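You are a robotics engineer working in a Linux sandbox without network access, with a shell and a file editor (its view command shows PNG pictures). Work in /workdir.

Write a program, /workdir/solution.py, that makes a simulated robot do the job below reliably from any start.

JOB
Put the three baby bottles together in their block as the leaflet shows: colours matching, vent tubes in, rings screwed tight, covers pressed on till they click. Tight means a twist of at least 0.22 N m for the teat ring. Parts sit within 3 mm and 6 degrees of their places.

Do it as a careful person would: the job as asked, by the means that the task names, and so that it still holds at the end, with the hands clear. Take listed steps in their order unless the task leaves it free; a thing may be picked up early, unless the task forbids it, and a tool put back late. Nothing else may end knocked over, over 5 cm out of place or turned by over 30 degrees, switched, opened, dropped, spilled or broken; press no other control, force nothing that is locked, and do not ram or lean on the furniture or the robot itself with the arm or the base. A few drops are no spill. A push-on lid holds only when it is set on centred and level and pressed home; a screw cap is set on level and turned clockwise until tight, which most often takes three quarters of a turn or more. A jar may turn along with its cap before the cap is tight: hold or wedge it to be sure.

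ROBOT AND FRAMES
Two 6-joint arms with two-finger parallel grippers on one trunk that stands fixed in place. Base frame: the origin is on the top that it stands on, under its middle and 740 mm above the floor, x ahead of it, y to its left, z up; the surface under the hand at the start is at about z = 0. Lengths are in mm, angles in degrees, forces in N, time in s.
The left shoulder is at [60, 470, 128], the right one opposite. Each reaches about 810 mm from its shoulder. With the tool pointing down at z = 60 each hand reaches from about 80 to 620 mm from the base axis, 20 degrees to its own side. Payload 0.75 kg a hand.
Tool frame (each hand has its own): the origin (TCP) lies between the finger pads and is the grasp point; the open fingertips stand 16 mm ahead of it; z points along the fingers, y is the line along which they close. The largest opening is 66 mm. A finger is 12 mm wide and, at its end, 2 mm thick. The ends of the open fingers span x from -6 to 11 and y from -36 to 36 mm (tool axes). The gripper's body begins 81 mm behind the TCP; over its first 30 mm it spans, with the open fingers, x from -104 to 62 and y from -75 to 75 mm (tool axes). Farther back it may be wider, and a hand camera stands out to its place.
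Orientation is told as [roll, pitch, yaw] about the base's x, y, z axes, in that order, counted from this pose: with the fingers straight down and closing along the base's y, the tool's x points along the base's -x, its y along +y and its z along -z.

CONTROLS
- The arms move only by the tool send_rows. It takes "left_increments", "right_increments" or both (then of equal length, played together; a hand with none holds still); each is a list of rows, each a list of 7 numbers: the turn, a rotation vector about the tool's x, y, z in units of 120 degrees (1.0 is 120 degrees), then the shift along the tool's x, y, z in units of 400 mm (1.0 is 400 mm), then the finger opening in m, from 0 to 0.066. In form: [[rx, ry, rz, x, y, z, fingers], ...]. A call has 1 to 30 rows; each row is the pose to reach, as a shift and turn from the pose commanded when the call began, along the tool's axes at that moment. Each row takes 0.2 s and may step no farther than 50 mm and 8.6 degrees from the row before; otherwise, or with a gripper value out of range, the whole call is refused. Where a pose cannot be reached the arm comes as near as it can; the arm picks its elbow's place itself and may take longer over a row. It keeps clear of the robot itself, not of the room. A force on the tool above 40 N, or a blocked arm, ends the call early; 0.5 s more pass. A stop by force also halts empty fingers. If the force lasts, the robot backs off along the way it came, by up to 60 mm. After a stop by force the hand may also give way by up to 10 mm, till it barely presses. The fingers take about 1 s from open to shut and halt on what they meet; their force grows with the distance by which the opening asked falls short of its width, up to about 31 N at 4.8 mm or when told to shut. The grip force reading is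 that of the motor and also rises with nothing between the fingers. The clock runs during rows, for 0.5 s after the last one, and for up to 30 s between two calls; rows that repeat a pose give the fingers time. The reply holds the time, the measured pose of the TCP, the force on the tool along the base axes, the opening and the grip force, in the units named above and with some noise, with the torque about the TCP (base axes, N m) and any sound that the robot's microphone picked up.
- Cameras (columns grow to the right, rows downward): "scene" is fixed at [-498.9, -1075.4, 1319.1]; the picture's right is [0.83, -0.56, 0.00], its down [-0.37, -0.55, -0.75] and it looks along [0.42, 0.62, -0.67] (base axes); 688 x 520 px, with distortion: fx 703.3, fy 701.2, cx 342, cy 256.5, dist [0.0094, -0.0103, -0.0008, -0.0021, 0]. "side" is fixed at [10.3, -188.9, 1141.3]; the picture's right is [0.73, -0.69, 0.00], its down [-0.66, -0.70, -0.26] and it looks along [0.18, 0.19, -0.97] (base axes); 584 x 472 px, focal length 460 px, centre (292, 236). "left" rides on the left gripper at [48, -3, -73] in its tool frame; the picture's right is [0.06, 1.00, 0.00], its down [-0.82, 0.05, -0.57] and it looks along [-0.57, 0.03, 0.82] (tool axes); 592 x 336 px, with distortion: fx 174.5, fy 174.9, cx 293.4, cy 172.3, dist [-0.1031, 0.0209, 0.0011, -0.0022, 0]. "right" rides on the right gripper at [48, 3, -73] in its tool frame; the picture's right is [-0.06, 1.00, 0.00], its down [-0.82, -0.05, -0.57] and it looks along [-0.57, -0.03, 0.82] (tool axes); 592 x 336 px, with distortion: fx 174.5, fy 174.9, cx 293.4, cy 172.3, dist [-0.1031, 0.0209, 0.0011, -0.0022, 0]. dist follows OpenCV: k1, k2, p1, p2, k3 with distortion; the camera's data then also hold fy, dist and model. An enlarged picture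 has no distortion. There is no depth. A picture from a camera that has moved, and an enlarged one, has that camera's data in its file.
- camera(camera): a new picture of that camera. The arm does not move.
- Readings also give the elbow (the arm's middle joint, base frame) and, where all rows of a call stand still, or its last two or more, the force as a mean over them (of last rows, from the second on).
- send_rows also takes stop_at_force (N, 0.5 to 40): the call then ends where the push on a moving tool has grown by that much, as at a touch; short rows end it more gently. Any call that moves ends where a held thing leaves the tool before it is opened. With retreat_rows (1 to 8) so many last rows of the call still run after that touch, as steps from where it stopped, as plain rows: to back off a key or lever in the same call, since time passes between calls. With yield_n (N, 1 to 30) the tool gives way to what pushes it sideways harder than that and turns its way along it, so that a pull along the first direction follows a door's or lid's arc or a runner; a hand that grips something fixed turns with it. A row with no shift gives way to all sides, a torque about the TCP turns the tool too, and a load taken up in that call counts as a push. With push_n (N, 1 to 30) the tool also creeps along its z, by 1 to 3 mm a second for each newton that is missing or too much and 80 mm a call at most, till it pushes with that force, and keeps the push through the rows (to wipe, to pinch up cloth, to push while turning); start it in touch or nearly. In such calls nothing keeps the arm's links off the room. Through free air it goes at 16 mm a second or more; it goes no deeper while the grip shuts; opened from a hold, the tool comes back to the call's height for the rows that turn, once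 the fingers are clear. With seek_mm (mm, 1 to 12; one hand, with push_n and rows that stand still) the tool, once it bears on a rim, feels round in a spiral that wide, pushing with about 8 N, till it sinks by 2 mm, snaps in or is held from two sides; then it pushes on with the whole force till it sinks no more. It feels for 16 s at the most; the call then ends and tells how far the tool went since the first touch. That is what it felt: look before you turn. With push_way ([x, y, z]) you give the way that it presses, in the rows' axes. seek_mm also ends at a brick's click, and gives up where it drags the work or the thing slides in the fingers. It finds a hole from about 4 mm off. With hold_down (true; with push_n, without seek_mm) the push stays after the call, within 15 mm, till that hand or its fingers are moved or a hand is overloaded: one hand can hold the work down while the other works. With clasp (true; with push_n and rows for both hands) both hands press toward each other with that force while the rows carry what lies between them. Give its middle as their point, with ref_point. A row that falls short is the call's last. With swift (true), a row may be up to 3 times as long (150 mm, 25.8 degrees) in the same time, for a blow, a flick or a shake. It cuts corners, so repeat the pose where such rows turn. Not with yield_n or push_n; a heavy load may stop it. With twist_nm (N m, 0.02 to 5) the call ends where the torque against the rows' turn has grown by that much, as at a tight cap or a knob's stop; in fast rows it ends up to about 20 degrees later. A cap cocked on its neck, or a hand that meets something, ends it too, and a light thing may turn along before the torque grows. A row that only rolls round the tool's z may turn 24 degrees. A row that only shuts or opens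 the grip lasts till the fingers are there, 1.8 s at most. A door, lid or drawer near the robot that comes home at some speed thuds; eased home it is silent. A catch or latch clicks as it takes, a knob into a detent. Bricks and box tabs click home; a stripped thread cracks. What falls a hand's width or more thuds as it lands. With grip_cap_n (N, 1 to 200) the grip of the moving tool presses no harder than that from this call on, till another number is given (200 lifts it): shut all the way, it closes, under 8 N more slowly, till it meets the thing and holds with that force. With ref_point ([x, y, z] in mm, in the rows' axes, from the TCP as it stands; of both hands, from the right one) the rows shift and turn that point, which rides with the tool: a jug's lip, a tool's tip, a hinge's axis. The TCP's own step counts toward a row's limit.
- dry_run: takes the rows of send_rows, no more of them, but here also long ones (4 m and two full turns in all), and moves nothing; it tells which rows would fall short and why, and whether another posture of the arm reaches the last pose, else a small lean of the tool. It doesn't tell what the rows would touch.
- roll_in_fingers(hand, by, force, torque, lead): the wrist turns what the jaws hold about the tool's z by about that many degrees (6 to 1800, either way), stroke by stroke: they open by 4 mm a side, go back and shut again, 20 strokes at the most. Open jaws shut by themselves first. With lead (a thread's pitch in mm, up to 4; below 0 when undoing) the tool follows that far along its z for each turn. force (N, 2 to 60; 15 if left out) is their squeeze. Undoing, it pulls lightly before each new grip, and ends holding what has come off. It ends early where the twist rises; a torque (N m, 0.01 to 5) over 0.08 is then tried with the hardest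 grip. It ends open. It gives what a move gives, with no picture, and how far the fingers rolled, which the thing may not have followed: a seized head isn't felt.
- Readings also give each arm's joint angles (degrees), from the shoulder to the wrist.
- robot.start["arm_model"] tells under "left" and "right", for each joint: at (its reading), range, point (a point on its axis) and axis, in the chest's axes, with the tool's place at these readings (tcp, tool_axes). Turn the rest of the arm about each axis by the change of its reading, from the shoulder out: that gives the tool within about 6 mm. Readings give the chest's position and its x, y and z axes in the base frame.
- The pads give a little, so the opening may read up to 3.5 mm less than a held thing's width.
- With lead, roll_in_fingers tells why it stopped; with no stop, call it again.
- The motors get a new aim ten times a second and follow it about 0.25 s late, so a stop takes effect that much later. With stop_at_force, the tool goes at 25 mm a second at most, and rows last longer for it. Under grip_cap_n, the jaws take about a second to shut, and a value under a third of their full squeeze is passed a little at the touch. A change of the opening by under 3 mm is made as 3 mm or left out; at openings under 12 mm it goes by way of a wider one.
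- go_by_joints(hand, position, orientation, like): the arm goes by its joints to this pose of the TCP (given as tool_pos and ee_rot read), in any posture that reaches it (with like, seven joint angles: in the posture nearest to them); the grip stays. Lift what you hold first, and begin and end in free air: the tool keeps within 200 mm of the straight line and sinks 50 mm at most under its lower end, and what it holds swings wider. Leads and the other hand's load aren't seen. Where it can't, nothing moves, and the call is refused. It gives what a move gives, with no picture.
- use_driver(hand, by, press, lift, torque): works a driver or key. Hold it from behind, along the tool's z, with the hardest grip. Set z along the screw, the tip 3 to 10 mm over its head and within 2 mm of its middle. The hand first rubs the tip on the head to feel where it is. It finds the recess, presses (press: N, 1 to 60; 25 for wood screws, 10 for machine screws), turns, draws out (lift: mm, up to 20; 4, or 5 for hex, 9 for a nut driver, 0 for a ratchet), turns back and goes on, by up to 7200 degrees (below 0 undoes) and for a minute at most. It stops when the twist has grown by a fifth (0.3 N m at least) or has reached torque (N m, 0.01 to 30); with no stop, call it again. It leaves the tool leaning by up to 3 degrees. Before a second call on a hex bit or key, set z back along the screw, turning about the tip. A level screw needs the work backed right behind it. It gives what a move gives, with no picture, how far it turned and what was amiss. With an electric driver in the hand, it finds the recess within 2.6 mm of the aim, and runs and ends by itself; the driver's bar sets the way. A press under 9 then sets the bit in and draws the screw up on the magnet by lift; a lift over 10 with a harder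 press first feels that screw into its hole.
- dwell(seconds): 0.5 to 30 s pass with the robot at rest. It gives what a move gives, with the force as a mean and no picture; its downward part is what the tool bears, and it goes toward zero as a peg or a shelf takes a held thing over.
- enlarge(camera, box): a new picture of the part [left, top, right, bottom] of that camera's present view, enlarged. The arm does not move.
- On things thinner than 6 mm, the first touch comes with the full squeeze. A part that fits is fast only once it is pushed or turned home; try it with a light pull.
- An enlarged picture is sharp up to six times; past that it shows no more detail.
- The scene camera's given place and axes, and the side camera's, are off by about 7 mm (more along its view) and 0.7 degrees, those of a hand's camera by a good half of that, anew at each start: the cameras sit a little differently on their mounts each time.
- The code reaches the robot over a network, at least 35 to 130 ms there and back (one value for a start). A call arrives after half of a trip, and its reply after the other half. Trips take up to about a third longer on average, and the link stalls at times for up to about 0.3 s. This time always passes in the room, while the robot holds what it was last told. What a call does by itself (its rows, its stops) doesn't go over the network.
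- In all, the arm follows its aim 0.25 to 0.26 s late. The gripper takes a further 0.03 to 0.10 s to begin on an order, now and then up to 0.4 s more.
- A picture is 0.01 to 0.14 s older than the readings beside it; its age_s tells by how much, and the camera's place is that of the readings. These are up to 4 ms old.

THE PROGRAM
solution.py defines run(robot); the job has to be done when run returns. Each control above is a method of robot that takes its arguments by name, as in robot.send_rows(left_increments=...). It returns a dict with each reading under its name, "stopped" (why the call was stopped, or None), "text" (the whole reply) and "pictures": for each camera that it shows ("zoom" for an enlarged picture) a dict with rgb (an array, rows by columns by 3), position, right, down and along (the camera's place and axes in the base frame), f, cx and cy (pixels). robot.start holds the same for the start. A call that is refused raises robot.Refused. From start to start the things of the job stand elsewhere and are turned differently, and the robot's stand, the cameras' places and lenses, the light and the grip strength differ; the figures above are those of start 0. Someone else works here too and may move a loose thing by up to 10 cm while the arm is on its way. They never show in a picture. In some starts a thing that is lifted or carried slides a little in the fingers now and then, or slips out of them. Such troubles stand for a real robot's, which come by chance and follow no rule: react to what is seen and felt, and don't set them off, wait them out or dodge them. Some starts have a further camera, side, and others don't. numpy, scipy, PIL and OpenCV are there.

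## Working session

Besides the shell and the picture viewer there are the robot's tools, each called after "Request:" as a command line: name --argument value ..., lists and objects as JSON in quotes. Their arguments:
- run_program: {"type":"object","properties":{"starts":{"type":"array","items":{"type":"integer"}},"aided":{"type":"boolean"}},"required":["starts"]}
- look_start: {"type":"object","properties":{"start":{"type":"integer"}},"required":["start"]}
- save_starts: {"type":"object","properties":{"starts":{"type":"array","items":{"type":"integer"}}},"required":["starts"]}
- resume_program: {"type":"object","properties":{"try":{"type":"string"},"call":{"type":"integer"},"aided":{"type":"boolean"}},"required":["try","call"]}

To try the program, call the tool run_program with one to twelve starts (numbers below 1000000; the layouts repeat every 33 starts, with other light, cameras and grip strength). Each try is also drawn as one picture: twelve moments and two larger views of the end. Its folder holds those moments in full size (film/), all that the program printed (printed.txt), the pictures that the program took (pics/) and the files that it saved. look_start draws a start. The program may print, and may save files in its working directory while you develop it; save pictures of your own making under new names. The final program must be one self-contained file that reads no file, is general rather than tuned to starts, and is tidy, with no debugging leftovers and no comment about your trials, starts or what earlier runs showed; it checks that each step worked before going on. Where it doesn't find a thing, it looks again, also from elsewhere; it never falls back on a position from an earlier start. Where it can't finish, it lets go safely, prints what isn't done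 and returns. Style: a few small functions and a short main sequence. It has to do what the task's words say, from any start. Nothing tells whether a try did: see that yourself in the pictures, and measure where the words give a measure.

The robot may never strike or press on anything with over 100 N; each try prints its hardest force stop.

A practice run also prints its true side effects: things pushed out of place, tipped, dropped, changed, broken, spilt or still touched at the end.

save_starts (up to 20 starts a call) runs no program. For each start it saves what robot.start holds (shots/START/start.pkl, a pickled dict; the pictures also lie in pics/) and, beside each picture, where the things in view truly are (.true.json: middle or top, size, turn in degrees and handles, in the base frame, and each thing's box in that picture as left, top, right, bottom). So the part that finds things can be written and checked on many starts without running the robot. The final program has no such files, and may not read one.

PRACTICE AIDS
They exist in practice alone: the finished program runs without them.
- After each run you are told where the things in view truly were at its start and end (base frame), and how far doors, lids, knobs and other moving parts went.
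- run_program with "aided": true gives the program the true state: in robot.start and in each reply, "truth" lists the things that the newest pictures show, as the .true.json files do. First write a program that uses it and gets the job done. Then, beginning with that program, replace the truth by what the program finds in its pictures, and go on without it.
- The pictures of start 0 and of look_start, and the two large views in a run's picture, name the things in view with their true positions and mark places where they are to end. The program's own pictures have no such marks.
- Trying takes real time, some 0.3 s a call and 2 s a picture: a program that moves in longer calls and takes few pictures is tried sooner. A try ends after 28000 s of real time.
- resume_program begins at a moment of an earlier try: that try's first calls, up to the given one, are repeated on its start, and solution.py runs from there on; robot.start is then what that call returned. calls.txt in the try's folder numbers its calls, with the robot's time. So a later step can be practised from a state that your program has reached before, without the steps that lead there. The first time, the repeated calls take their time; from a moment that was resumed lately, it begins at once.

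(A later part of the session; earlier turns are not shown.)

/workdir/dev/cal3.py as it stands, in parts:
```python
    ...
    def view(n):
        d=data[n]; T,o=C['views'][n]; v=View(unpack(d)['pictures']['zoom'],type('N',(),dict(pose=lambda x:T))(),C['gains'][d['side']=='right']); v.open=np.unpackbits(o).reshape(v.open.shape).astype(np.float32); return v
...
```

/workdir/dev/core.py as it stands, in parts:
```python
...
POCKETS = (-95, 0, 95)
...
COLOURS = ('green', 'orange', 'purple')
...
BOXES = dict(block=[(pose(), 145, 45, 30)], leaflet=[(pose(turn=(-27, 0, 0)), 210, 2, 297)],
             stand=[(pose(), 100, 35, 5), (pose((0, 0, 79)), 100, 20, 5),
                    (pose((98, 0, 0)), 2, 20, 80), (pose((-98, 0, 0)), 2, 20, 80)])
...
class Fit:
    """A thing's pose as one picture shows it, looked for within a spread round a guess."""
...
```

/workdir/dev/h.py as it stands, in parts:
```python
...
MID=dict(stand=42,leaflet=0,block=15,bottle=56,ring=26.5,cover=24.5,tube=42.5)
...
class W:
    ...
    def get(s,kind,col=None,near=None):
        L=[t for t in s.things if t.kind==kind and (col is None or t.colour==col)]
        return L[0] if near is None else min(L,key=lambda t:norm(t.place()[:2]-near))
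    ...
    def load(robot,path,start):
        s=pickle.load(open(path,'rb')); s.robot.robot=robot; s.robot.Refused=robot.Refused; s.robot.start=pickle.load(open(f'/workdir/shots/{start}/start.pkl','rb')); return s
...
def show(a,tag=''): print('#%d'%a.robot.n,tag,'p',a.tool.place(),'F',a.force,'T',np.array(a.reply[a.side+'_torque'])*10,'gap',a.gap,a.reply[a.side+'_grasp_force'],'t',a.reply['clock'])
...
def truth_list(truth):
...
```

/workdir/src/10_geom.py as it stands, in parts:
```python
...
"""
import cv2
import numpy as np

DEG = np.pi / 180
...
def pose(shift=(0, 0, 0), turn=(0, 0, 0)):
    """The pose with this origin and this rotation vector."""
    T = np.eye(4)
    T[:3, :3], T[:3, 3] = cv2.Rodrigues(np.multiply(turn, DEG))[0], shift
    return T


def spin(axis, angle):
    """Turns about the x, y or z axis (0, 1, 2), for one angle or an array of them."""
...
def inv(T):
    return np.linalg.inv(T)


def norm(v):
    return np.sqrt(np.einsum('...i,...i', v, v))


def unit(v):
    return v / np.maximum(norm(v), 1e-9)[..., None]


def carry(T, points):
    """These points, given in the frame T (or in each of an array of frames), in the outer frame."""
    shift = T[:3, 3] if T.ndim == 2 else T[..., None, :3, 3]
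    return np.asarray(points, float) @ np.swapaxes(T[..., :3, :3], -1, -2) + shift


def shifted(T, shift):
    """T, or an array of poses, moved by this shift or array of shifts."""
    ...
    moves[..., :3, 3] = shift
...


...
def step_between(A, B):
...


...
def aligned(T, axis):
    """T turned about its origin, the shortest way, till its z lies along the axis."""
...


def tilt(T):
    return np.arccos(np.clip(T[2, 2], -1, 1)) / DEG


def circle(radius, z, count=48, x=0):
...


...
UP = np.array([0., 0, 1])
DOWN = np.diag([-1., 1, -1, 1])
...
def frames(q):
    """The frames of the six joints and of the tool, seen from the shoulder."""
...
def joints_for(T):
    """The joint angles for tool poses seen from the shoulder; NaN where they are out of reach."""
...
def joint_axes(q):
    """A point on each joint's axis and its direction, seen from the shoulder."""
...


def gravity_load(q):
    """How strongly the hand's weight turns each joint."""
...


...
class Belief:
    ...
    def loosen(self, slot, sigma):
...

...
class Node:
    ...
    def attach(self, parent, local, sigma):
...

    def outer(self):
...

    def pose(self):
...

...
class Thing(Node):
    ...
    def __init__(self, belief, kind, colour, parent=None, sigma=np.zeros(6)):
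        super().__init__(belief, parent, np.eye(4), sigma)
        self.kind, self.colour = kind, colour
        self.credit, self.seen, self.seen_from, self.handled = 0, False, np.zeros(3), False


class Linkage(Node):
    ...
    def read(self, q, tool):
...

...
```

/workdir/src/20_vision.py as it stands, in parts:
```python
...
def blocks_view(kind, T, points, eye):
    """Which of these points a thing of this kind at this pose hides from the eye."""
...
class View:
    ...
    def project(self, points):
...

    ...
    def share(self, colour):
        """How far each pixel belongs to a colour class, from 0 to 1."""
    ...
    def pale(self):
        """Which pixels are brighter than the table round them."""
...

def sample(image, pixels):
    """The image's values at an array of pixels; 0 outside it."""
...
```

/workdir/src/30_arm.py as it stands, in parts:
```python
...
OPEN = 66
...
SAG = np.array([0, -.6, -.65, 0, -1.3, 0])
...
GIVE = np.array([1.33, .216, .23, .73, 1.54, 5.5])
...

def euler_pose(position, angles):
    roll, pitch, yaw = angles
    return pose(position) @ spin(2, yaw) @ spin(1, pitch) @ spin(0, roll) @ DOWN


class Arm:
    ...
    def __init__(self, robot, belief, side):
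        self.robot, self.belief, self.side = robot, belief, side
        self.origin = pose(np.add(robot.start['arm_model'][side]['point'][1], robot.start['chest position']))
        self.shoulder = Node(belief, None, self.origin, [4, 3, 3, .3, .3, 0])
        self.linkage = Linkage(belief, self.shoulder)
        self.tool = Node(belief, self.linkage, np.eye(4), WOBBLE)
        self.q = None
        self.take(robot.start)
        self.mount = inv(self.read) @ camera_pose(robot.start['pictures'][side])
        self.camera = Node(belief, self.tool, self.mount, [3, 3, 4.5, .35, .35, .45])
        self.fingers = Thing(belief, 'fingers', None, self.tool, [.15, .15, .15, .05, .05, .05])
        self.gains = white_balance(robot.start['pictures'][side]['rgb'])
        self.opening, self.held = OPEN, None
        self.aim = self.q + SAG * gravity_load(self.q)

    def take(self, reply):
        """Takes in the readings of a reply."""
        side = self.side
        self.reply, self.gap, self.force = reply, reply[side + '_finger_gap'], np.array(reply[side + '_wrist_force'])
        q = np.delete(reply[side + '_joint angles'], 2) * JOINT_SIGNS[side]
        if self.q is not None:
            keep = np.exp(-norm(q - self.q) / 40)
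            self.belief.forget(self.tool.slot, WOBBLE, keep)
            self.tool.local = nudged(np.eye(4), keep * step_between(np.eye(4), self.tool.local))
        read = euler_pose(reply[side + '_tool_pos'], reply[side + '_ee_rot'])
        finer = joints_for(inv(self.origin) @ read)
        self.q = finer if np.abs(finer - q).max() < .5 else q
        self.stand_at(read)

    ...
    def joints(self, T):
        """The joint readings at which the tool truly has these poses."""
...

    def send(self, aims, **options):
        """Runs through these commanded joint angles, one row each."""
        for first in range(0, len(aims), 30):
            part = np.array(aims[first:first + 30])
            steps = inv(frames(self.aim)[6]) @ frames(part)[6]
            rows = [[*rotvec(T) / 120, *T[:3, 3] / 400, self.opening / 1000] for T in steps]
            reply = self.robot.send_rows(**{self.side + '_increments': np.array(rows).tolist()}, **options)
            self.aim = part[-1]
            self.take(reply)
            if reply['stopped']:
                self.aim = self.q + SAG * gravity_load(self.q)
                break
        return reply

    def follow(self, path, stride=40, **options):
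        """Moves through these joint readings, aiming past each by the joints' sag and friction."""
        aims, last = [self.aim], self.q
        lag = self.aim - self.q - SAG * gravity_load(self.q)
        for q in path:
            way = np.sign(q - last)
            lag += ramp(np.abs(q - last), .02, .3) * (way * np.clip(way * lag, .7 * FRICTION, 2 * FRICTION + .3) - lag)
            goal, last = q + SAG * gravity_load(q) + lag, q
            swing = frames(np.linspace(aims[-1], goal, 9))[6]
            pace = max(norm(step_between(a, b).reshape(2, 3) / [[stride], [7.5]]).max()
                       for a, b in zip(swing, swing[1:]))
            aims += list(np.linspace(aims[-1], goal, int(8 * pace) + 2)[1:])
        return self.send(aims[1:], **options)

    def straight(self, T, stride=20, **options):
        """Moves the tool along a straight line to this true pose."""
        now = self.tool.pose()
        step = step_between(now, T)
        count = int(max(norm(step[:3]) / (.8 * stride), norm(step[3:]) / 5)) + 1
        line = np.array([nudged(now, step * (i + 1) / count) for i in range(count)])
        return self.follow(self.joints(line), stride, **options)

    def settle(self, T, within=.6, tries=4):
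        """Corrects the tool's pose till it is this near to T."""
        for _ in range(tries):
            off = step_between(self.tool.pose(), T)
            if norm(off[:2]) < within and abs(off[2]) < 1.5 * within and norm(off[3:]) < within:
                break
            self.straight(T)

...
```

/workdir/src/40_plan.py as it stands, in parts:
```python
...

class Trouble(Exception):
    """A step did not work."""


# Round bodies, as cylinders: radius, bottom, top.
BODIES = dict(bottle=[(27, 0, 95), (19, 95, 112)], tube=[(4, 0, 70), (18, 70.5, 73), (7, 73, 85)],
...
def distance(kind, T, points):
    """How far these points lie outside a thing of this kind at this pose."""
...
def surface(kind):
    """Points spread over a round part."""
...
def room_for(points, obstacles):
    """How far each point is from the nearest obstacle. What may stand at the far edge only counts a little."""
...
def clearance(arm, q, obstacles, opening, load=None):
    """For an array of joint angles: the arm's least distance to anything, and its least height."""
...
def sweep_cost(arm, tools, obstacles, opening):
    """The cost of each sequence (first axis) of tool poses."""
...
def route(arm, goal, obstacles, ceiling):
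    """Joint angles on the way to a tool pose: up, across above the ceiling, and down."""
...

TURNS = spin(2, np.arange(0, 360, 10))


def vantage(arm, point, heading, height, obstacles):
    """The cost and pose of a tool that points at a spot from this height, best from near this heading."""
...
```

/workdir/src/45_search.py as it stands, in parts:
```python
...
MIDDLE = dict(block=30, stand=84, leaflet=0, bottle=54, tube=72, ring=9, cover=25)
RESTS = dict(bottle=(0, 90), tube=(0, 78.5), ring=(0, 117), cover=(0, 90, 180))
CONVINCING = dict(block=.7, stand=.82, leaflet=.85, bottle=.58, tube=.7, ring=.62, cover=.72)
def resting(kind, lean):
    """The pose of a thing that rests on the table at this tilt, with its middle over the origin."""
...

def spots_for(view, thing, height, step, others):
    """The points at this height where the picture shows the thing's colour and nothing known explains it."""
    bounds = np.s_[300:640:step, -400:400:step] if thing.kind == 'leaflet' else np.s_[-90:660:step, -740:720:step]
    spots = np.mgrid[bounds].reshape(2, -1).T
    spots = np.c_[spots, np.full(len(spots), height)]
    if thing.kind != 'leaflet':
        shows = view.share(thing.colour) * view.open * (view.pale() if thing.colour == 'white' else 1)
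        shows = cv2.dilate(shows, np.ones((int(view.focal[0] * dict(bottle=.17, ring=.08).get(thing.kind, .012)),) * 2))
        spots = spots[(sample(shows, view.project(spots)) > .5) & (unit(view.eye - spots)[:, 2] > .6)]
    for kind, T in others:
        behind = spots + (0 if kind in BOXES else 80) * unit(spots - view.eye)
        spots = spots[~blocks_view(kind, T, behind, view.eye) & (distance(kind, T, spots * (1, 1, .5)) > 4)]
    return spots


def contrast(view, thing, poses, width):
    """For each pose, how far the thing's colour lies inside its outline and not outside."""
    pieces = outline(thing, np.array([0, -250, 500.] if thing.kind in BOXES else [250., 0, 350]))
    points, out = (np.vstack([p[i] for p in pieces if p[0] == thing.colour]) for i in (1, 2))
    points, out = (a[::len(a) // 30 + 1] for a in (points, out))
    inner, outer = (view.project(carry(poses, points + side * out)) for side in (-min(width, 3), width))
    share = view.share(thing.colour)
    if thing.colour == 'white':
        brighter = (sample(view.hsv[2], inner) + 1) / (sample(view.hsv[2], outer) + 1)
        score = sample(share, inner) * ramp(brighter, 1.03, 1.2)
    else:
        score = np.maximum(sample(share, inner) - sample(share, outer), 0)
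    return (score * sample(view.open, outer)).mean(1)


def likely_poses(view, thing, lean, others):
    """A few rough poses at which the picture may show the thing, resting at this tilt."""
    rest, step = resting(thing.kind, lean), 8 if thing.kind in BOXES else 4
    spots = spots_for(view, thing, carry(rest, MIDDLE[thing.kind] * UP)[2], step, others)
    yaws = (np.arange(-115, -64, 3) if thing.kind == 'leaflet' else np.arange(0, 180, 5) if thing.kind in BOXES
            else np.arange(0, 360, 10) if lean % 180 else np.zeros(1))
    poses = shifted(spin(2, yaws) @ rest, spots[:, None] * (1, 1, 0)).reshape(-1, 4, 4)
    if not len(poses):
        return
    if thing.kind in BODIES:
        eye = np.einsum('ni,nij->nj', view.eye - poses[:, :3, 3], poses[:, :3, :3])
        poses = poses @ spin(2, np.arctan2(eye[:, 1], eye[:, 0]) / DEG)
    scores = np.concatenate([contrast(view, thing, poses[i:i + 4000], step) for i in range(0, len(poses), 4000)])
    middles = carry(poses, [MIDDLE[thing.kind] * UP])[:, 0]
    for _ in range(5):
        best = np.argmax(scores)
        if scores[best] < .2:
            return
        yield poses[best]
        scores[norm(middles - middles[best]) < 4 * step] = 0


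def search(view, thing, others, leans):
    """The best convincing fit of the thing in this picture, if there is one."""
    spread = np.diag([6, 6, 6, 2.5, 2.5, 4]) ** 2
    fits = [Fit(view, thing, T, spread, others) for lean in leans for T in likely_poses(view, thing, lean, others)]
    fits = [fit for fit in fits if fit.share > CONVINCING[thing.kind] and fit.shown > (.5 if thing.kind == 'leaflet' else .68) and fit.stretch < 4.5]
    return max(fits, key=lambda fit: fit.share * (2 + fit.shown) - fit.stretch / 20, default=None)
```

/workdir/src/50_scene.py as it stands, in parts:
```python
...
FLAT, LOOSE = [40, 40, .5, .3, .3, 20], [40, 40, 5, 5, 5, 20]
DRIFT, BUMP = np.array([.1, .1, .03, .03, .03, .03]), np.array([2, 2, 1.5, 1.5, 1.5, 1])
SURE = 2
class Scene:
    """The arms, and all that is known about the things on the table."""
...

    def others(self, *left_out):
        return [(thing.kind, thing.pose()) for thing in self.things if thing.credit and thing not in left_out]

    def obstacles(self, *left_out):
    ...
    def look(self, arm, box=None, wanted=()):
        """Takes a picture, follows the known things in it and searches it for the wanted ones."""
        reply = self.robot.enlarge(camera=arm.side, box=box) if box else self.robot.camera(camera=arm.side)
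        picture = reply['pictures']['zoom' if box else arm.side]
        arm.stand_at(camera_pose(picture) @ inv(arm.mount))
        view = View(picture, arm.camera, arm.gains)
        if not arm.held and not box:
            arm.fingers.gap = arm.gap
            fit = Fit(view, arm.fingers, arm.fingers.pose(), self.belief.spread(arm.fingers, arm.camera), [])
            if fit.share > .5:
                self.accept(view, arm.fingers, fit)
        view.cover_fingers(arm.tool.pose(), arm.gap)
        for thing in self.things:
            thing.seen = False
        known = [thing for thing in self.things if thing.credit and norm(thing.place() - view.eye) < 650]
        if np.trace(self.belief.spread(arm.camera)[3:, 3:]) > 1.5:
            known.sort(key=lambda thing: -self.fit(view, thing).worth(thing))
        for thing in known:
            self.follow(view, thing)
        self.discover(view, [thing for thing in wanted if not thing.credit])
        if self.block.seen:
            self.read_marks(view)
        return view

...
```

View /workdir/v/a.png

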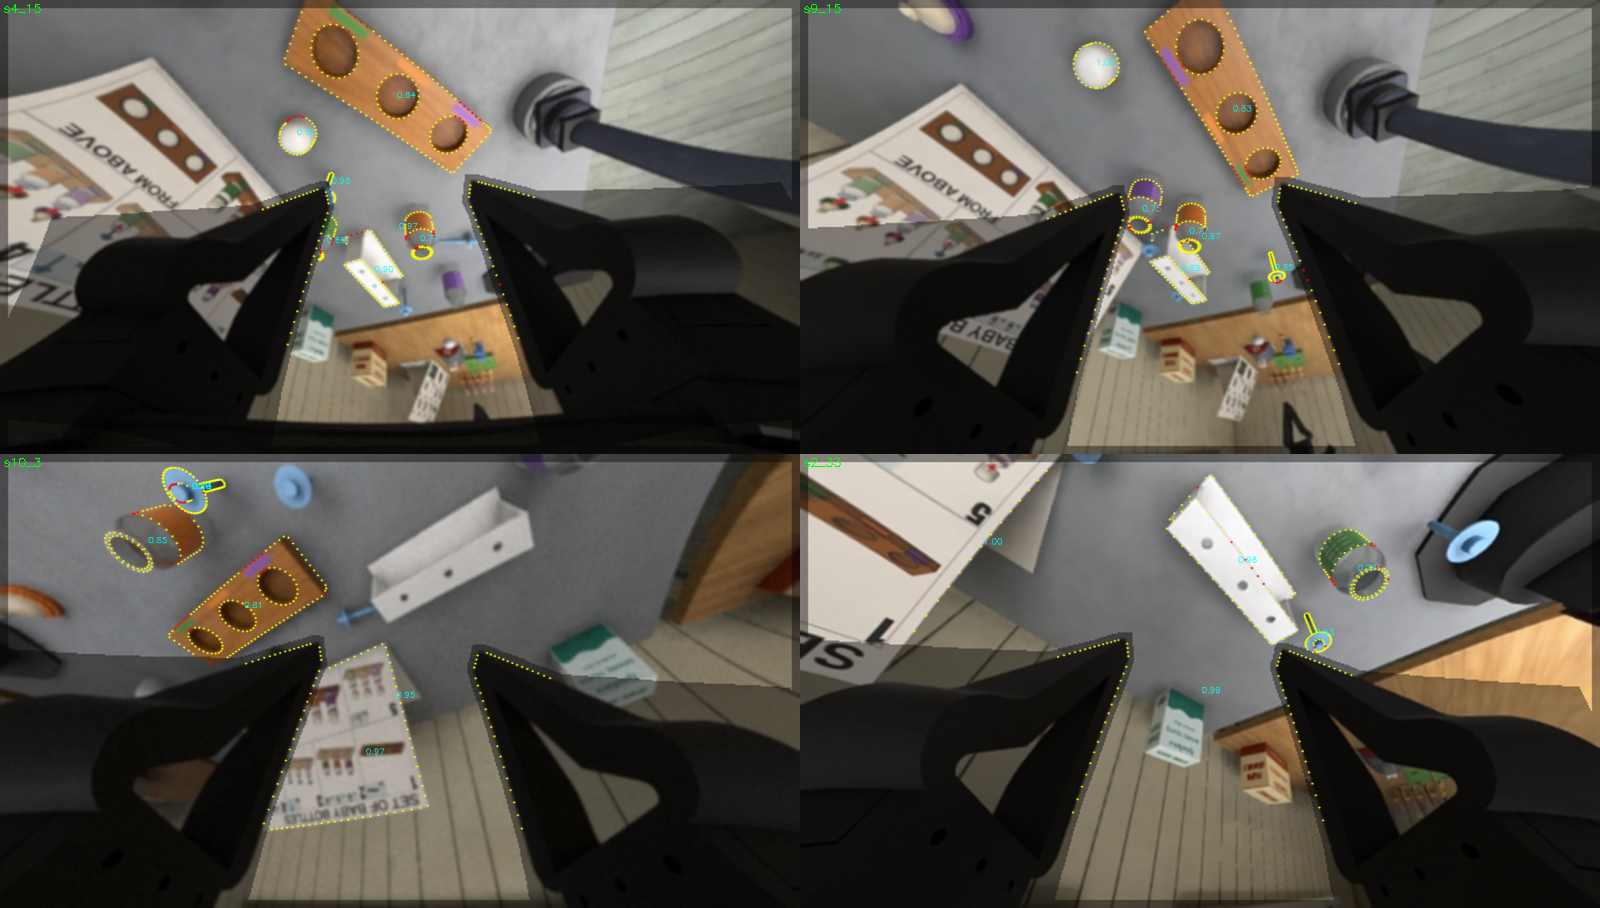

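```bash
cd /workdir; python3 - <<'E'
p='src/10_geom.py'; s=open(p).read()
s=s.replace('''def tilt(T):''','''def like(T, goal):
    """T moved to the goal's origin and turned, the shortest way, onto the goal's z axis."""
    return shifted(aligned(T, goal[:3, 2]), goal[:3, 3] - T[:3, 3])


def tilt(T):''')
s=s.replace('''import cv2
import numpy as np
''','''import itertools

import cv2
import numpy as np
''')
open(p,'w').write(s)

p='src/45_search.py'; s=open(p).read()
a=s.index("def spots_for"); b=s.index("def contrast")
s=s[:a]+'''def unexplained(view, points, others):
    """Those of these points that lie neither in a known thing nor in line with one."""
    for kind, T in others:
        behind = points + (0 if kind in BOXES else 80) * unit(points - view.eye)
        points = points[~blocks_view(kind, T, behind, view.eye) & (distance(kind, T, points) > 4)]
    return points


def spots_for(view, thing, height, step):
    """The points at this height where the picture shows the thing's colour."""
    bounds = np.s_[300:640:step, -400:400:step] if thing.kind == 'leaflet' else np.s_[-90:660:step, -740:720:step]
    spots = np.mgrid[bounds].reshape(2, -1).T
    spots = np.c_[spots, np.full(len(spots), height)]
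    if thing.kind == 'leaflet':
        return spots
    shows = view.share(thing.colour) * view.open * (view.pale() if thing.colour == 'white' else 1)
    shows = cv2.dilate(shows, np.ones((int(view.focal[0] * dict(bottle=.17, ring=.08).get(thing.kind, .012)),) * 2))
    return spots[(sample(shows, view.project(spots)) > .5) & (unit(view.eye - spots)[:, 2] > .6)]


'''+s[b:]
s=s.replace("spots = spots_for(view, thing, carry(rest, MIDDLE[thing.kind] * UP)[2], step, others)","spots = unexplained(view, spots_for(view, thing, carry(rest, MIDDLE[thing.kind] * UP)[2], step), others)")
s=s.replace("np.array([0, -250, 500.] if","np.array([0, -50, 2000.] if").replace("for _ in range(5):","for _ in range(7):")
a=s.index("def search")
s=s[:a]+'''def search(view, thing, others, leans):
    """The best convincing fit of the thing in this picture, if there is one."""
    askew = 5 if len(leans) > 1 else 2.5
    spread, best, most = np.diag([6, 6, 6, askew, askew, 4]) ** 2, None, 0
    for lean in leans:
        for T in likely_poses(view, thing, lean, others):
            fit = Fit(view, thing, T, spread, others)
            if (fit.share > CONVINCING[thing.kind] and fit.shown > (.5 if thing.kind == 'leaflet' else .68)
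                    and fit.stretch < 4.5 and len(unexplained(view, carry(fit.T, [MIDDLE[thing.kind] * UP]), others))):
                merit = fit.share * (2 + fit.shown) - fit.stretch / 20
                best, most = (fit, merit) if merit > most else (best, most)
    return best
'''
open(p,'w').write(s)

p='src/30_arm.py'; s=open(p).read()
a=s.index("    def settle(")
s=s[:a]+'''    def miss(self, point, goal):
        """The way from a point of the tool frame to its goal."""
        return goal - carry(self.tool.pose(), point)

    def trim(self, point, goal, way):
        """Brings a point of the tool onto the line through the goal, by the two wrist joints that stick least."""
        across = np.eye(3) - np.outer(way, way)
        for _ in range(3):
            if norm(across @ self.miss(point, goal)) < .6:
                break
            points, axes = joint_axes(self.q)
            sweep = across @ np.cross(axes, carry(frames(self.q)[6], point) - points)[3:5].T * DEG
            turn = np.linalg.solve(sweep.T @ sweep + .2 * np.eye(2), sweep.T @ self.miss(point, goal))
            self.follow([self.q + np.r_[0, 0, 0, np.clip(turn, -3, 3), 0]])

    def bring(self, point, goal):
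        """Shifts the tool, without a turn, till a point of it is at the goal."""
        self.straight(shifted(self.tool.pose(), self.miss(point, goal)), 12)

    def press(self, force, path=None, **options):
        """Presses down with this force, where the arm stands or all along a path of joint angles."""
        def aim(q):
            points, axes = joint_axes(q)
            torques = (np.cross(frames(q)[6][:3, 3] - points, -force / 1000 * UP) * axes).sum(1)
            return q + SAG * gravity_load(q) + GIVE * torques

        aims = np.linspace(self.aim, aim(self.q), 4)[1:] if path is None else [aim(q) for q in path]
        return self.send(aims, **options)

    def open_to(self, opening):
        self.opening = opening
        for _ in range(4):
            self.send([self.aim])
            if abs(self.gap - opening) < 3:
                break

    def shut(self, squeeze):
        self.opening = 0
        self.send([self.aim], grip_cap_n=squeeze)
'''
s=s.replace("""        self.opening, self.held = OPEN, None
""","""        self.opening, self.held, self.width, self.parked, self.heard = OPEN, None, 0, False, ''
""")
s=s.replace('''    def send(self, aims, **options):
        """Runs through these commanded joint angles, one row each."""
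''','''    def send(self, aims, **options):
        """Runs through these commanded joint angles, one row each. Tells why the arm stopped early, if it did."""
        if not np.isfinite(aims).all():
            raise Trouble('a pose is out of reach')
''')
s=s.replace('''            if reply['stopped']:
                self.aim = self.q + SAG * gravity_load(self.q)
                break
        return reply
''','''            self.heard += ' '.join(line for line in reply['text'].split('\\n') if line.startswith('heard'))
            if reply['stopped']:
                self.rest()
                return reply['stopped']

    def rest(self):
        """Takes the commanded pose to be the one that holds the arm where it is."""
        self.aim = self.q + SAG * gravity_load(self.q)
''')
s=s.replace("""'', ''
        self.aim = self.q + SAG * gravity_load(self.q)
""","XX").replace("""False, ''
        self.aim = self.q + SAG * gravity_load(self.q)
""","""False, ''
        self.rest()
""")
s=s.replace("""        aims, last = [self.aim], self.q
""","""        if not np.isfinite(path).all():
            raise Trouble('a pose is out of reach')
        aims, last = [self.aim], self.q
""")
s=s.replace('''        if not np.isfinite(aims).all():
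            raise Trouble('a pose is out of reach')
''','')
s=s.replace("        return self.send(aims[1:], **options)","""        stopped = self.send(aims[1:])
        if stopped:
            raise Trouble('the %s arm stopped: %s' % (self.side, stopped))""").replace("stride=40, **options","stride=40").replace("stride=20, **options","stride=20").replace("return self.follow(self.joints(line), stride, **options)","self.follow(self.joints(line), stride)")
s=s.replace('''def euler_pose''','''class Trouble(Exception):
    """A step did not work."""


def euler_pose''')
s=s.replace("""        self.reply, self.gap, self.force = reply, reply[side + '_finger_gap'], np.array(reply[side + '_wrist_force'])""","""        self.gap = reply[side + '_finger_gap']""")
open(p,'w').write(s)

p='src/40_plan.py'; s=open(p).read()
s=s.replace('''class Trouble(Exception):
    """A step did not work."""


''','')
s+='''

def grip(tips, lean, pinch=PINCH):
    """The tool's pose in a part's frame, leaning by this much, with its fingertips at this height of the part."""
    height = tips + (FINGERTIP - pinch[2]) * np.cos(lean * DEG) + 5 * abs(np.sin(lean * DEG)) * (abs(lean) < 70)
    return pose(height * UP) @ spin(1, lean) @ DOWN @ pose(np.negative(pinch))


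def visits(arm, T, grips, lift, opening, obstacles):
    """Costs and tool poses for every grip and every turn about a part at T.

    The empty hand comes and goes along its fingers, the full hand by the shift `lift`.
    """
    upward = T[2, :2]
    tools = T @ spin(2, np.arctan2(upward[1], upward[0]) / DEG) @ TURNS @ grips[:, None]
    sweep = [shifted(tools, -back * tools[..., :3, 2]) for back in (HOVER, HOVER / 2, 12)]
    sweep += [shifted(tools, part * lift) for part in (0, .5, 1)]
    askew = 12 * tools[..., 2, 1] ** 2 + (np.arccos(np.clip(-tools[..., 2, 2], -1, 1)) / DEG / 35) ** 2
    return sweep_cost(arm, np.array(sweep), obstacles, opening) + askew, tools


def way_out(kind, T, obstacles):
    """The steepest direction in which a loose part can be taken away."""
    ways = unit(np.vstack([UP, circle(1, 1, 12), circle(1, .25, 12)]))
    swept = carry(T, surface(kind)) + ways[:, None, None] * np.arange(10, 80, 7)[:, None, None]
    return ways[np.argmax(np.minimum(room_for(swept, obstacles).min((1, 2)), 4) + 2 * ways[:, 2])]


def free_spots(obstacles, count):
    """Roomy places on the table before the robot, well apart."""
    spots = np.mgrid[110:460:20, -360:361:20, 25:26].reshape(3, -1).T.astype(float)
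    room = np.minimum(room_for(spots, obstacles), 90)
    merit = np.where(room > 50, room - np.abs(spots[:, 1]) / 6, -np.inf)
    for _ in range(count):
        if np.isfinite(merit.max()):
            spot = spots[np.argmax(merit)]
            merit[norm(spots - spot) < 70] = -np.inf
            yield spot * (1, 1, 0)
'''
s=s.replace("TURNS = spin(2, np.arange(0, 360, 10))\n","TURNS = spin(2, np.arange(0, 360, 10))\nPINCH, FINGERTIP, HOVER = np.array([2.5, 0, 10]), 15.9, 60\n")
open(p,'w').write(s)

p='src/50_scene.py'; s=open(p).read()
s+='''
    def pocket(self, colour):
        """Where the pocket that is marked with this colour lies along the block."""
        order = max(itertools.permutations(range(3)), key=lambda order: self.marks[order, range(3)].sum())
        return POCKETS[order[COLOURS.index(colour)]]

    def go(self, arm, T):
        """Takes a hand to a pose by a free way, with the other arm parked."""
        for other in self.arms:
            if other is not arm and not other.parked:
                self.park(other)
        self.travel(arm, T)

    def travel(self, arm, T):
        arm.parked = False
        ceiling = 135 if self.leaflet.credit else 280
        for _ in range(2):
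            arm.follow(route(arm, T, self.obstacles(), ceiling))
            if norm(arm.miss((0, 0, 0), T[:3, 3])) < 14:
                return
            arm.rest()
        raise Trouble('the %s arm did not get there' % arm.side)

    def park(self, arm):
        self.travel(arm, pose(arm.origin[:3, 3] + (210, 0, 190)) @ DOWN)
        arm.parked = True


# ---------------------------------------------------------------- looking round

ZOOMS = ([40, 0, 336, 168], [256, 0, 552, 168])
SPOTS = ((230, 60), (380, 260), (470, 480), (250, 520), (130, 290))


def inspect(scene, spot, turn=0, height=310, arms=None):
    """Looks at a spot from above, with the arm that does so most easily, and searches for what is missing."""
    def stance(arm):
        x, y = spot[:2] - arm.origin[:2, 3]
        return (*vantage(arm, spot, np.arctan2(y, x) / DEG + turn, height, scene.obstacles()), arm)

    cost, T, arm = min(map(stance, arms or scene.arms), key=lambda option: option[0] + option[2].parked)
    if np.isfinite(cost):
        scene.go(arm, T)
        for box in (None, *ZOOMS):
            scene.look(arm, box, scene.things)


def survey(scene, turn):
    for arm, side in zip(scene.arms, (1, -1)):
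        for x, y in SPOTS:
            if not all(thing.credit for thing in scene.things):
                inspect(scene, np.array([x, side * y, 0.]), turn * side, arms=[arm])


def locate(scene):
    """Makes sure of the place of every thing: looks where it was last, then all over the table."""
    for round_, turn in enumerate((0, 70, -70, 140, -140, 30, -30)):
        for thing in scene.things:
            if thing.credit < SURE and thing.seen_from.any():
                inspect(scene, carry(thing.pose(), MIDDLE[thing.kind] * UP) * (1, 1, 0), turn + 45, 270)
        if round_ or not any(thing.seen_from.any() and not thing.credit for thing in scene.things):
            survey(scene, turn)
        if all(thing.credit >= SURE for thing in scene.things):
            return
    missing = {thing.kind for thing in scene.things if not thing.credit} - {'stand', 'leaflet'}
    if missing:
        raise Trouble('not found: ' + ', '.join(missing))
'''
open(p,'w').write(s)
E
cat > src/60_skills.py <<'E'


# ---------------------------------------------------------------- picking and placing

class Hold:
    """A way to hold a part: the fingertips' height on it, its width there, the opening before and the squeeze."""

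    def __init__(self, tips, width, opening, squeeze, leans=range(-60, 61, 10)):
        self.width, self.opening, self.squeeze = width, opening, squeeze
        self.grips = np.array([grip(tips, lean) for lean in leans])


ACROSS = (-110, -90, -70, 70, 90, 110)
HOLDS = dict(bottle=[Hold(96, 37, 58, 200)], ring=[Hold(4, 49.5, 66, 200)], cover=[Hold(14, 48, 66, 16)],
             tube=[Hold(75.5, 14, 27, 18)] + [Hold(z, 7.6, 24, 18, ACROSS) for z in (12, 30, 48)])
# How a part goes onto its seat: the seat's height in the holder, the height on the part of what has to line up,
# and the heights above the seat at which the hand pauses, first in the free and then in touch.
SEATS = dict(bottle=(8, 0, (50, 33, 26), (14, -2)), tube=(41.5, 70.5, (90, 14, 5), (-1.5,)),
             ring=(105.5, 0, (45, 20, 13), (4, -3)), cover=(11, 0, (60, 19, 12), (0,)))
ON_TABLE = (50, 14, 6), (-1,)
SLID = np.array([2, 1, 2, 2, 3, 2])


def sight(scene, arm, thing):
    """Looks at a thing that the hand is about to work on; it counts as lost if it doesn't show."""
    for slack in (0, 2.5):
        scene.belief.loosen(thing.slot, slack * BUMP)
        scene.look(arm)
        if thing.seen:
            return
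    scene.lose(thing)
    raise Trouble('a %s is not where it was' % thing.kind)


def check_load(scene, arm):
    """Makes sure that the held part is still there, and sees how it sits in the fingers."""
    thing = arm.held
    for slack in (1, 3):
        if arm.gap < arm.width - 6:
            break
        scene.belief.loosen(thing.slot, slack * SLID)
        scene.look(arm)
        if thing.seen:
            return
    raise Trouble('a %s has slipped' % thing.kind)


def reach_for(scene, arm, thing, tool, opening):
    """Brings the open fingers round a thing, to a tool pose that keeps to it as its estimate improves."""
    before = thing.pose()
    target = lambda back: like(before, thing.pose()) @ inv(before) @ tool @ pose(-back * UP)
    arm.opening = opening
    scene.go(arm, target(HOVER))
    for _ in range(3):
        sight(scene, arm, thing)
        off = step_between(arm.tool.pose(), target(HOVER))
        if norm(off[:3]) < 5 and norm(off[3:]) < 2:
            break
        arm.straight(target(HOVER))
    others = scene.obstacles(thing)
    if clearance(arm, arm.joints(np.array([target(back) for back in (30, 12, 0)])), others, opening)[0].min() < 0:
        raise Trouble('a %s is hemmed in' % thing.kind)
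    arm.straight(target(22))
    sight(scene, arm, thing)
    for back in (7, 0):
        arm.bring(PINCH, carry(target(back), PINCH))
        arm.trim(PINCH, carry(target(back), PINCH), arm.tool.pose()[:3, 2])


def pick(scene, arm, thing, hold, tool, lift):
    reach_for(scene, arm, thing, tool, hold.opening)
    thing.handled = True
    arm.shut(hold.squeeze)
    if not hold.width - 4.5 < arm.gap < hold.width + 2.5:
        scene.belief.loosen(thing.slot, 2 * BUMP)
        raise Trouble('the fingers missed a %s' % thing.kind)
    local = inv(arm.tool.pose()) @ thing.pose()
    local = aligned(local, unit(local[:3, 2] * (1, 0, 1)))
    local[1, 3] = 0
    thing.attach(arm.tool, local, [1, .3, 1, .5, 1.5, .5])
    arm.held, arm.width = thing, arm.gap
    arm.straight(shifted(arm.tool.pose(), lift))
    check_load(scene, arm)


def wiggle(arm, point, depth):
    """Feels round in small circles under a light push; tells whether a point of the tool has sunk to this depth."""
    for radius in (.4, .8):
        arm.press(7)
        arm.press(7, [arm.q + (0, 0, 0, x, y, 0) for x, y, _ in np.tile(circle(radius, 0, 8), (2, 1))] + [arm.q])
        if carry(arm.tool.pose(), point)[2] < depth + 3:
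            return True
    return False


def put(scene, arm, holder, seat, tool):
    """Sets the held part down on a seat in the holder's frame, or on the table, and lets go."""
    thing = arm.held
    mate, free, touching = SEATS[thing.kind][1:] if holder else (MIDDLE[thing.kind], *ON_TABLE)
    goal = lambda height: shifted(holder.pose() @ seat if holder else seat, height * UP)
    ends = lambda height: (carry(thing.local, mate * UP), carry(goal(height), mate * UP))
    scene.go(arm, shifted(tool, free[0] * UP))
    for _ in range(3):
        check_load(scene, arm)
        if holder and not (holder.seen or scene.block.seen):
            sight(scene, arm, scene.block)
        upright = like(thing.pose(), goal(free[0])) @ inv(thing.local)
        off = step_between(arm.tool.pose(), upright)
        if norm(off[:3]) < 5 and norm(off[3:]) < 1.5:
            break
        arm.straight(upright)
    for height in free[1:]:
        arm.bring(*ends(height))
        if height == free[1]:
            check_load(scene, arm)
        arm.trim(*ends(height), UP)
    for height in touching:
        point, depth = ends(height)
        arm.bring(point, depth)
        depth = ends(max(height, 0))[1][2]
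        if carry(arm.tool.pose(), point)[2] > depth + 4.5 and not wiggle(arm, point, depth):
            raise Trouble('a %s does not go onto its seat' % thing.kind)
    let_go(scene, arm, holder)
    sight(scene, arm, thing)


def let_go(scene, arm, holder=None):
    """Opens the fingers and draws them back."""
    thing, arm.held = arm.held, None
    if thing:
        thing.attach(holder, inv(holder.pose()) @ thing.pose() if holder else thing.pose(), [1.5, 1.5, 2, 2, 2, 2])
    arm.open_to(min(arm.gap + 16, OPEN))
    arm.straight(arm.tool.pose() @ pose(-HOVER * UP))


class Errand:
    """Taking one part to its seat: in one grasp, or else with a stop on the table."""
    STOPOVER = 9

    def __init__(self, scene, thing, holder):
        self.scene, self.thing, self.holder = scene, thing, holder
        x = scene.pocket(thing.colour) if holder is scene.block else 0
        self.seat, self.holds, self.stops = pose((x, 0, SEATS[thing.kind][0])), HOLDS[thing.kind], None
        self.goal, self.obstacles = holder.pose() @ self.seat, scene.obstacles(thing)
        self.rise = SEATS[thing.kind][2][0] * UP

    def costs(self, T, lift):
        """The cost of meeting the part at T, for each arm and grip."""
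        return np.array([np.concatenate([visits(arm, T, hold.grips, lift, hold.opening, self.obstacles)[0].min(1)
                                         for hold in self.holds]) for arm in self.scene.arms])

    def stopovers(self):
        """Poses on the table: each with the costs of meeting the part there and of taking it on from there."""
        if self.stops is None:
            rests = spin(2, np.arange(0, 360, 60)) @ resting('tube', RESTS['tube'][1]) if self.thing.kind == 'tube' \
                else [np.eye(4)]
            poses = [shifted(rest, spot) for spot in free_spots(self.obstacles, 12) for rest in rests]
            last, there = self.costs(self.goal, self.rise), [self.costs(T, ON_TABLE[0][0] * UP) for T in poses]
            self.stops = [(T, costs, (costs + last).min() + self.STOPOVER) for T, costs in zip(poses, there)]
        return self.stops

    def plan(self, stopping=True):
        """The cheapest first grasp: its cost, arm, hold, tool pose and lift."""
        T = self.thing.pose()
        lift = self.rise if self.thing.parent else 55 * way_out(self.thing.kind, T, self.obstacles)
        first, onward = self.costs(T, lift), self.costs(self.goal, self.rise)
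        if stopping and (first + onward).min() > first.min() + onward.min() + self.STOPOVER:
            onward = np.min([onward] + [costs + rest for _, costs, rest in self.stopovers()], 0)
        side, index = np.unravel_index(np.argmin(first + onward), first.shape)
        arm, (hold, chosen) = self.scene.arms[side], [(hold, g) for hold in self.holds for g in hold.grips][index]
        costs, tools = visits(arm, T, chosen[None], lift, hold.opening, self.obstacles)
        return (first + onward)[side, index], arm, hold, tools[0, np.argmin(costs)], lift

    def deliver(self, arm, straight_on):
        """Puts the held part on its seat if this grasp allows it, else on the table."""
        def option(holder, seat, T, lift, rest):
            costs, tools = visits(arm, T, inv(self.thing.local)[None], lift, arm.gap + 16, self.obstacles)
            costs = costs[0] + (np.nan_to_num(arm.joints(tools[0])[:, 5] - arm.q[5]) / 200) ** 2
            return costs.min() + rest, holder, seat, tools[0, np.argmin(costs)]

        options = [option(self.holder, self.seat, self.goal, self.rise, 0)] if straight_on else []
        if not options or options[0][0] > 2 * self.STOPOVER:
            options += [option(None, T, T, ON_TABLE[0][0] * UP, min(rest, 99)) for T, _, rest in self.stopovers()]
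        cost, *where = min(options, key=lambda option: option[0], default=[np.inf])
        if not np.isfinite(cost):
            raise Trouble('there is nowhere to put a %s' % self.thing.kind)
        put(self.scene, arm, *where)

    def done(self):
        """Whether the part sits squarely on its seat."""
        off = inv(self.seat) @ self.thing.local
        x, y, z = carry(off, SEATS[self.thing.kind][1] * UP) - SEATS[self.thing.kind][1] * UP
        return self.thing.parent is self.holder and np.hypot(x, y) < 2.5 and z < 4 and tilt(off) < 5


def install(scene, thing, holder):
    """Takes a part to its seat on the holder."""
    for _ in range(3):
        errand = Errand(scene, thing, holder)
        if errand.done():
            return
        arm = next((arm for arm in scene.arms if arm.held is thing), None)
        if not arm:
            cost, arm, *grasp = errand.plan()
            if not np.isfinite(cost):
                raise Trouble('a %s cannot be grasped' % thing.kind)
            pick(scene, arm, thing, *grasp)
        errand.deliver(arm, True)
    if not Errand(scene, thing, holder).done():
        raise Trouble('a %s does not sit right' % thing.kind)


# ---------------------------------------------------------------- screwing and pressing

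TIGHT_HEIGHT, TIGHT_TWIST = 100.5, .27


def stroke_for(scene, ring):
    """The arm, grip, first tool pose and angle of the longest clockwise stroke on a ring."""
    options = []
    for arm, lean in itertools.product(scene.arms, (0, -8, 8, -16, 16, -26, 26)):
        held = grip(14.5, lean, (.5, 0, 13))
        costs, tools = (a[0, ::-1] for a in visits(arm, aligned(ring.pose(), UP), held[None], 0 * UP, 58,
                                                   scene.obstacles(ring)))
        q = arm.joints(tools)
        onward = (costs < 30) & np.roll(costs < 30, -1) & (np.abs(np.roll(q, -1, 0) - q).max(1) < 30)
        steps = [np.argmin(np.r_[np.roll(onward, -i), False]) for i in range(len(q))]
        first = np.argmax(steps)
        if steps[first] >= 4:
            merit = min(steps[first], 20) - abs(lean) - np.median(np.roll(costs, -first)[:steps[first]])
            options.append((merit, arm, held, tools[first], 10 * steps[first]))
    if not options:
        raise Trouble('a ring is out of reach')
    return max(options, key=lambda option: option[0])[1:]


def swing(arm, held, angle, pace):
    """The joint angles that turn the hand clockwise about the axis of what it grips."""
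    turns = spin(2, -np.linspace(0, angle, int(abs(angle) / pace) + 2)[1:])
    return joints_for(frames(arm.q)[6] @ inv(held) @ turns @ held)


def screw(scene, ring):
    """Turns a ring till it is tight. The fingertips bear on its ledge, and their push wedges the bottle in the block."""
    arm, held, tool, span = stroke_for(scene, ring)
    reach_for(scene, arm, ring, tool, 58)
    turned = 0
    while turned < 1500:
        arm.shut(200)
        if not 39 < arm.gap < 45.5:
            raise Trouble('the fingers missed the ledge of a ring')
        last = turned >= 600
        force, angle = (35, min(span, 60)) if last else (14 if turned < 200 else 22, span)
        arm.press(force)
        stopped = arm.press(force, swing(arm, held, angle, 2 if last else 7), twist_nm=TIGHT_TWIST)
        turned += angle
        arm.press(0)
        if stopped and 'torque' in stopped:
            break
        arm.open_to(58)
        scene.belief.loosen(ring.slot, BUMP / 2)
        arm.follow(arm.joints(shifted(arm.tool.pose(), 5 * UP) @ inv(held) @ spin(2, np.linspace(0, angle, 12)) @ held))
        sight(scene, arm, ring)
        goal = carry(like(arm.tool.pose() @ inv(held), ring.pose()) @ held, PINCH)
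        arm.bring(PINCH, goal)
        arm.trim(PINCH, goal, UP)
    let_go(scene, arm)
    scene.belief.loosen(ring.slot, BUMP)
    sight(scene, arm, ring)
    if turned >= 1500 or abs(ring.local[2, 3] - TIGHT_HEIGHT) > 2.5:
        raise Trouble('a ring is not tight')


def click_on(scene, cover):
    """Presses on a cover with the shut fingertips till it clicks."""
    tips = np.array([3.2, 0, FINGERTIP])
    grips = np.array([grip(52, lean, tips) for lean in range(-30, 31, 10)])
    options = [(*visits(arm, cover.pose(), grips, 0 * UP, 0, scene.obstacles(cover)), arm) for arm in scene.arms]
    costs, tools, arm = min(options, key=lambda option: option[0].min() + 2 * option[2].parked)
    reach_for(scene, arm, cover, tools[np.unravel_index(np.argmin(costs), costs.shape)], 0)
    arm.bring(tips, carry(cover.pose(), 47 * UP))
    for force in (14, 24, 34):
        if 'snap' not in arm.heard:
            arm.press(force)
    arm.press(0)
    let_go(scene, arm)
    scene.belief.loosen(cover.slot, BUMP)
    sight(scene, arm, cover)
    if 'snap' not in arm.heard and cover.local[2, 3] > SEATS['cover'][0] + 1.5:
        raise Trouble('a cover does not click on')
E
cat > src/70_main.py <<'E'


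# ---------------------------------------------------------------- the job

def recover(scene):
    """Gets the hands clear after a step has failed, and notes what has slipped out of them."""
    for arm in scene.arms:
        if arm.parked:
            continue
        arm.press(0)
        if arm.held and arm.gap < arm.width - 6:
            scene.lose(arm.held)
            arm.held = None
        if arm.held:
            arm.straight(shifted(arm.tool.pose(), 30 * UP))
        else:
            let_go(scene, arm)


def insist(scene, step, *things):
    """Tries a step several times, and looks round again between the tries."""
    for tries_left in range(6, -1, -1):
        try:
            locate(scene)
            return step(scene, *things)
        except Trouble:
            if not tries_left:
                raise
            try:
                recover(scene)
            except Trouble:
                pass


def easiest(scene, kind, holders):
    """Of the loose parts of a kind and the holders that lack one, the pair to do next."""
    parts = [part for part in scene.parts(kind) if not part.fitted]
    costs = np.array([[min(Errand(scene, part, holder).plan(False)[0], 30) for holder in holders] for part in parts])
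    order = min(itertools.permutations(range(len(parts))), key=lambda order: costs[range(len(parts)), order].sum())
    first = np.argmin(costs[range(len(parts)), order])
    return parts[first], holders[order[first]]


def fit_bottle(scene):
    bottles = [bottle for bottle in scene.parts('bottle') if not bottle.fitted]
    bottle = scene.in_hand() or min(bottles, key=lambda bottle: Errand(scene, bottle, scene.block).plan(False)[0])
    install(scene, bottle, scene.block)
    bottle.fitted = True


def fit_tube(scene):
    tube, bottle = easiest(scene, 'tube', scene.lacking('bottle', 'tube'))
    tube = scene.in_hand() or tube
    install(scene, tube, bottle)
    tube.fitted = True


def fit_ring(scene):
    bottles = {bottle.colour: bottle for bottle in scene.lacking('bottle', 'ring')}
    rings = [ring for ring in scene.parts('ring') if not ring.fitted]
    ring = scene.in_hand() or min(rings, key=lambda ring: Errand(scene, ring, bottles[ring.colour]).plan(False)[0])
    install(scene, ring, bottles[ring.colour])
    screw(scene, ring)
    ring.fitted = True


def fit_cover(scene):
    cover, ring = easiest(scene, 'cover', scene.lacking('ring', 'cover'))
    cover = scene.in_hand() or cover
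    for arm in scene.arms:
        arm.heard = ''
    install(scene, cover, ring)
    click_on(scene, cover)
    cover.fitted = True


def run(robot):
    scene = Scene(robot)
    try:
        for step in (fit_bottle, fit_tube, fit_ring, fit_cover):
            for _ in COLOURS:
                insist(scene, step)
    except Trouble as trouble:
        print('Stopped, because', trouble)
        print('Not fitted:', ', '.join('%s %s' % (part.colour, part.kind) for part in scene.things[3:] if not part.fitted))
    for arm in scene.arms:
        if not arm.parked:
            scene.park(arm)
E
python3 - <<'E'
p='/workdir/src/50_scene.py'; s=open(p).read()
s=s.replace('''    def others(self''','''    def lacking(self, kind, rider):
        """The parts of one kind that have no part of the other kind fitted to them."""
        return [part for part in self.parts(kind) if not any(r.fitted and r.parent is part for r in self.parts(rider))]

    def in_hand(self):
        return self.arms[0].held or self.arms[1].held

    def lose(self, thing):
        thing.attach(None, thing.pose(), LOOSE)
        thing.credit = 0

    def others(self''')
s=s.replace("        if self.block.seen:\n","        if self.block.seen and not any(bottle.handled for bottle in self.parts('bottle')):\n")
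open(p,'w').write(s)
p='/workdir/src/10_geom.py'; s=open(p).read()
s=s.replace("self.credit, self.seen, self.seen_from, self.handled = 0, False, np.zeros(3), False","self.credit, self.seen_from = 0, np.zeros(3)\n        self.seen = self.handled = self.fitted = False")
open(p,'w').write(s)
E
./build.sh; cat > dev/t17.py <<'E'
from h import *
import glob
LAY=pickle.load(open('/workdir/v/layouts.pkl','rb'))
def scene_for(s):
    st=pickle.load(open(f'/workdir/shots/{s}/start.pkl','rb')); S=Scene(type('R',(),dict(start=st))); free=list(S.things)
    for k,col,c,t in truth_list(LAY[s]):
        th=[x for x in free if x.kind==k][0]; free.remove(th); th.credit=3
        if k=='leaflet': T=pose(c,(0,0,t['yaw']))
        else: T=pose(c)@spin(2,t['yaw'])@spin(1,t['tilt'])@pose((0,0,-MID[k]))
        th.attach(None,T,np.zeros(6))
    S.marks=np.eye(3); return S
def one(s):
    S=scene_for(s); out=[]; t0=time.time()
    def do(th,holder):
        e=Errand(S,th,holder); c,arm,hold,tool,lift=e.plan(); lean=np.arccos(-(inv(th.pose())@tool)[2,2])/DEG
        out.append('%s%s%.0f/%.0f%s'%(th.kind[0],arm.side[0].upper(),c,lean,'*' if e.stops else '')); th.attach(holder,e.seat,np.zeros(6)); th.fitted=True
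    for i in range(3):
        b=min([b for b in S.parts('bottle') if not b.fitted],key=lambda b:Errand(S,b,S.block).plan(False)[0]); do(b,S.block)
    for i in range(3): do(*easiest(S,'tube',S.lacking('bottle','tube')))
    for r,b in zip(S.parts('ring'),S.parts('bottle')):
        do(r,b)
        try: arm,held,tool,span=stroke_for(S,r); out.append('(%s%d,%d)'%(arm.side[0],span,round(tilt(held@DOWN))))
        except Trouble: out.append('(X)')
    for i in range(3): do(*easiest(S,'cover',S.lacking('ring','cover')))
    return '%2d %.0fs '%(s,time.time()-t0)+' '.join(out)
if __name__=='__main__':
    from multiprocessing import Pool
    for r in Pool(2).imap(one,[int(x) for x in sys.argv[1:]] or range(33)): print(r,flush=True)
E
cd dev; export OMP_NUM_THREADS=1 OPENBLAS_NUM_THREADS=1; python3 t17.py 2>&1 | tail -40
```

```text
Still running in the background as job /tmp/bash_jobs.1000/3d973d429df8 (pid 4274).
```

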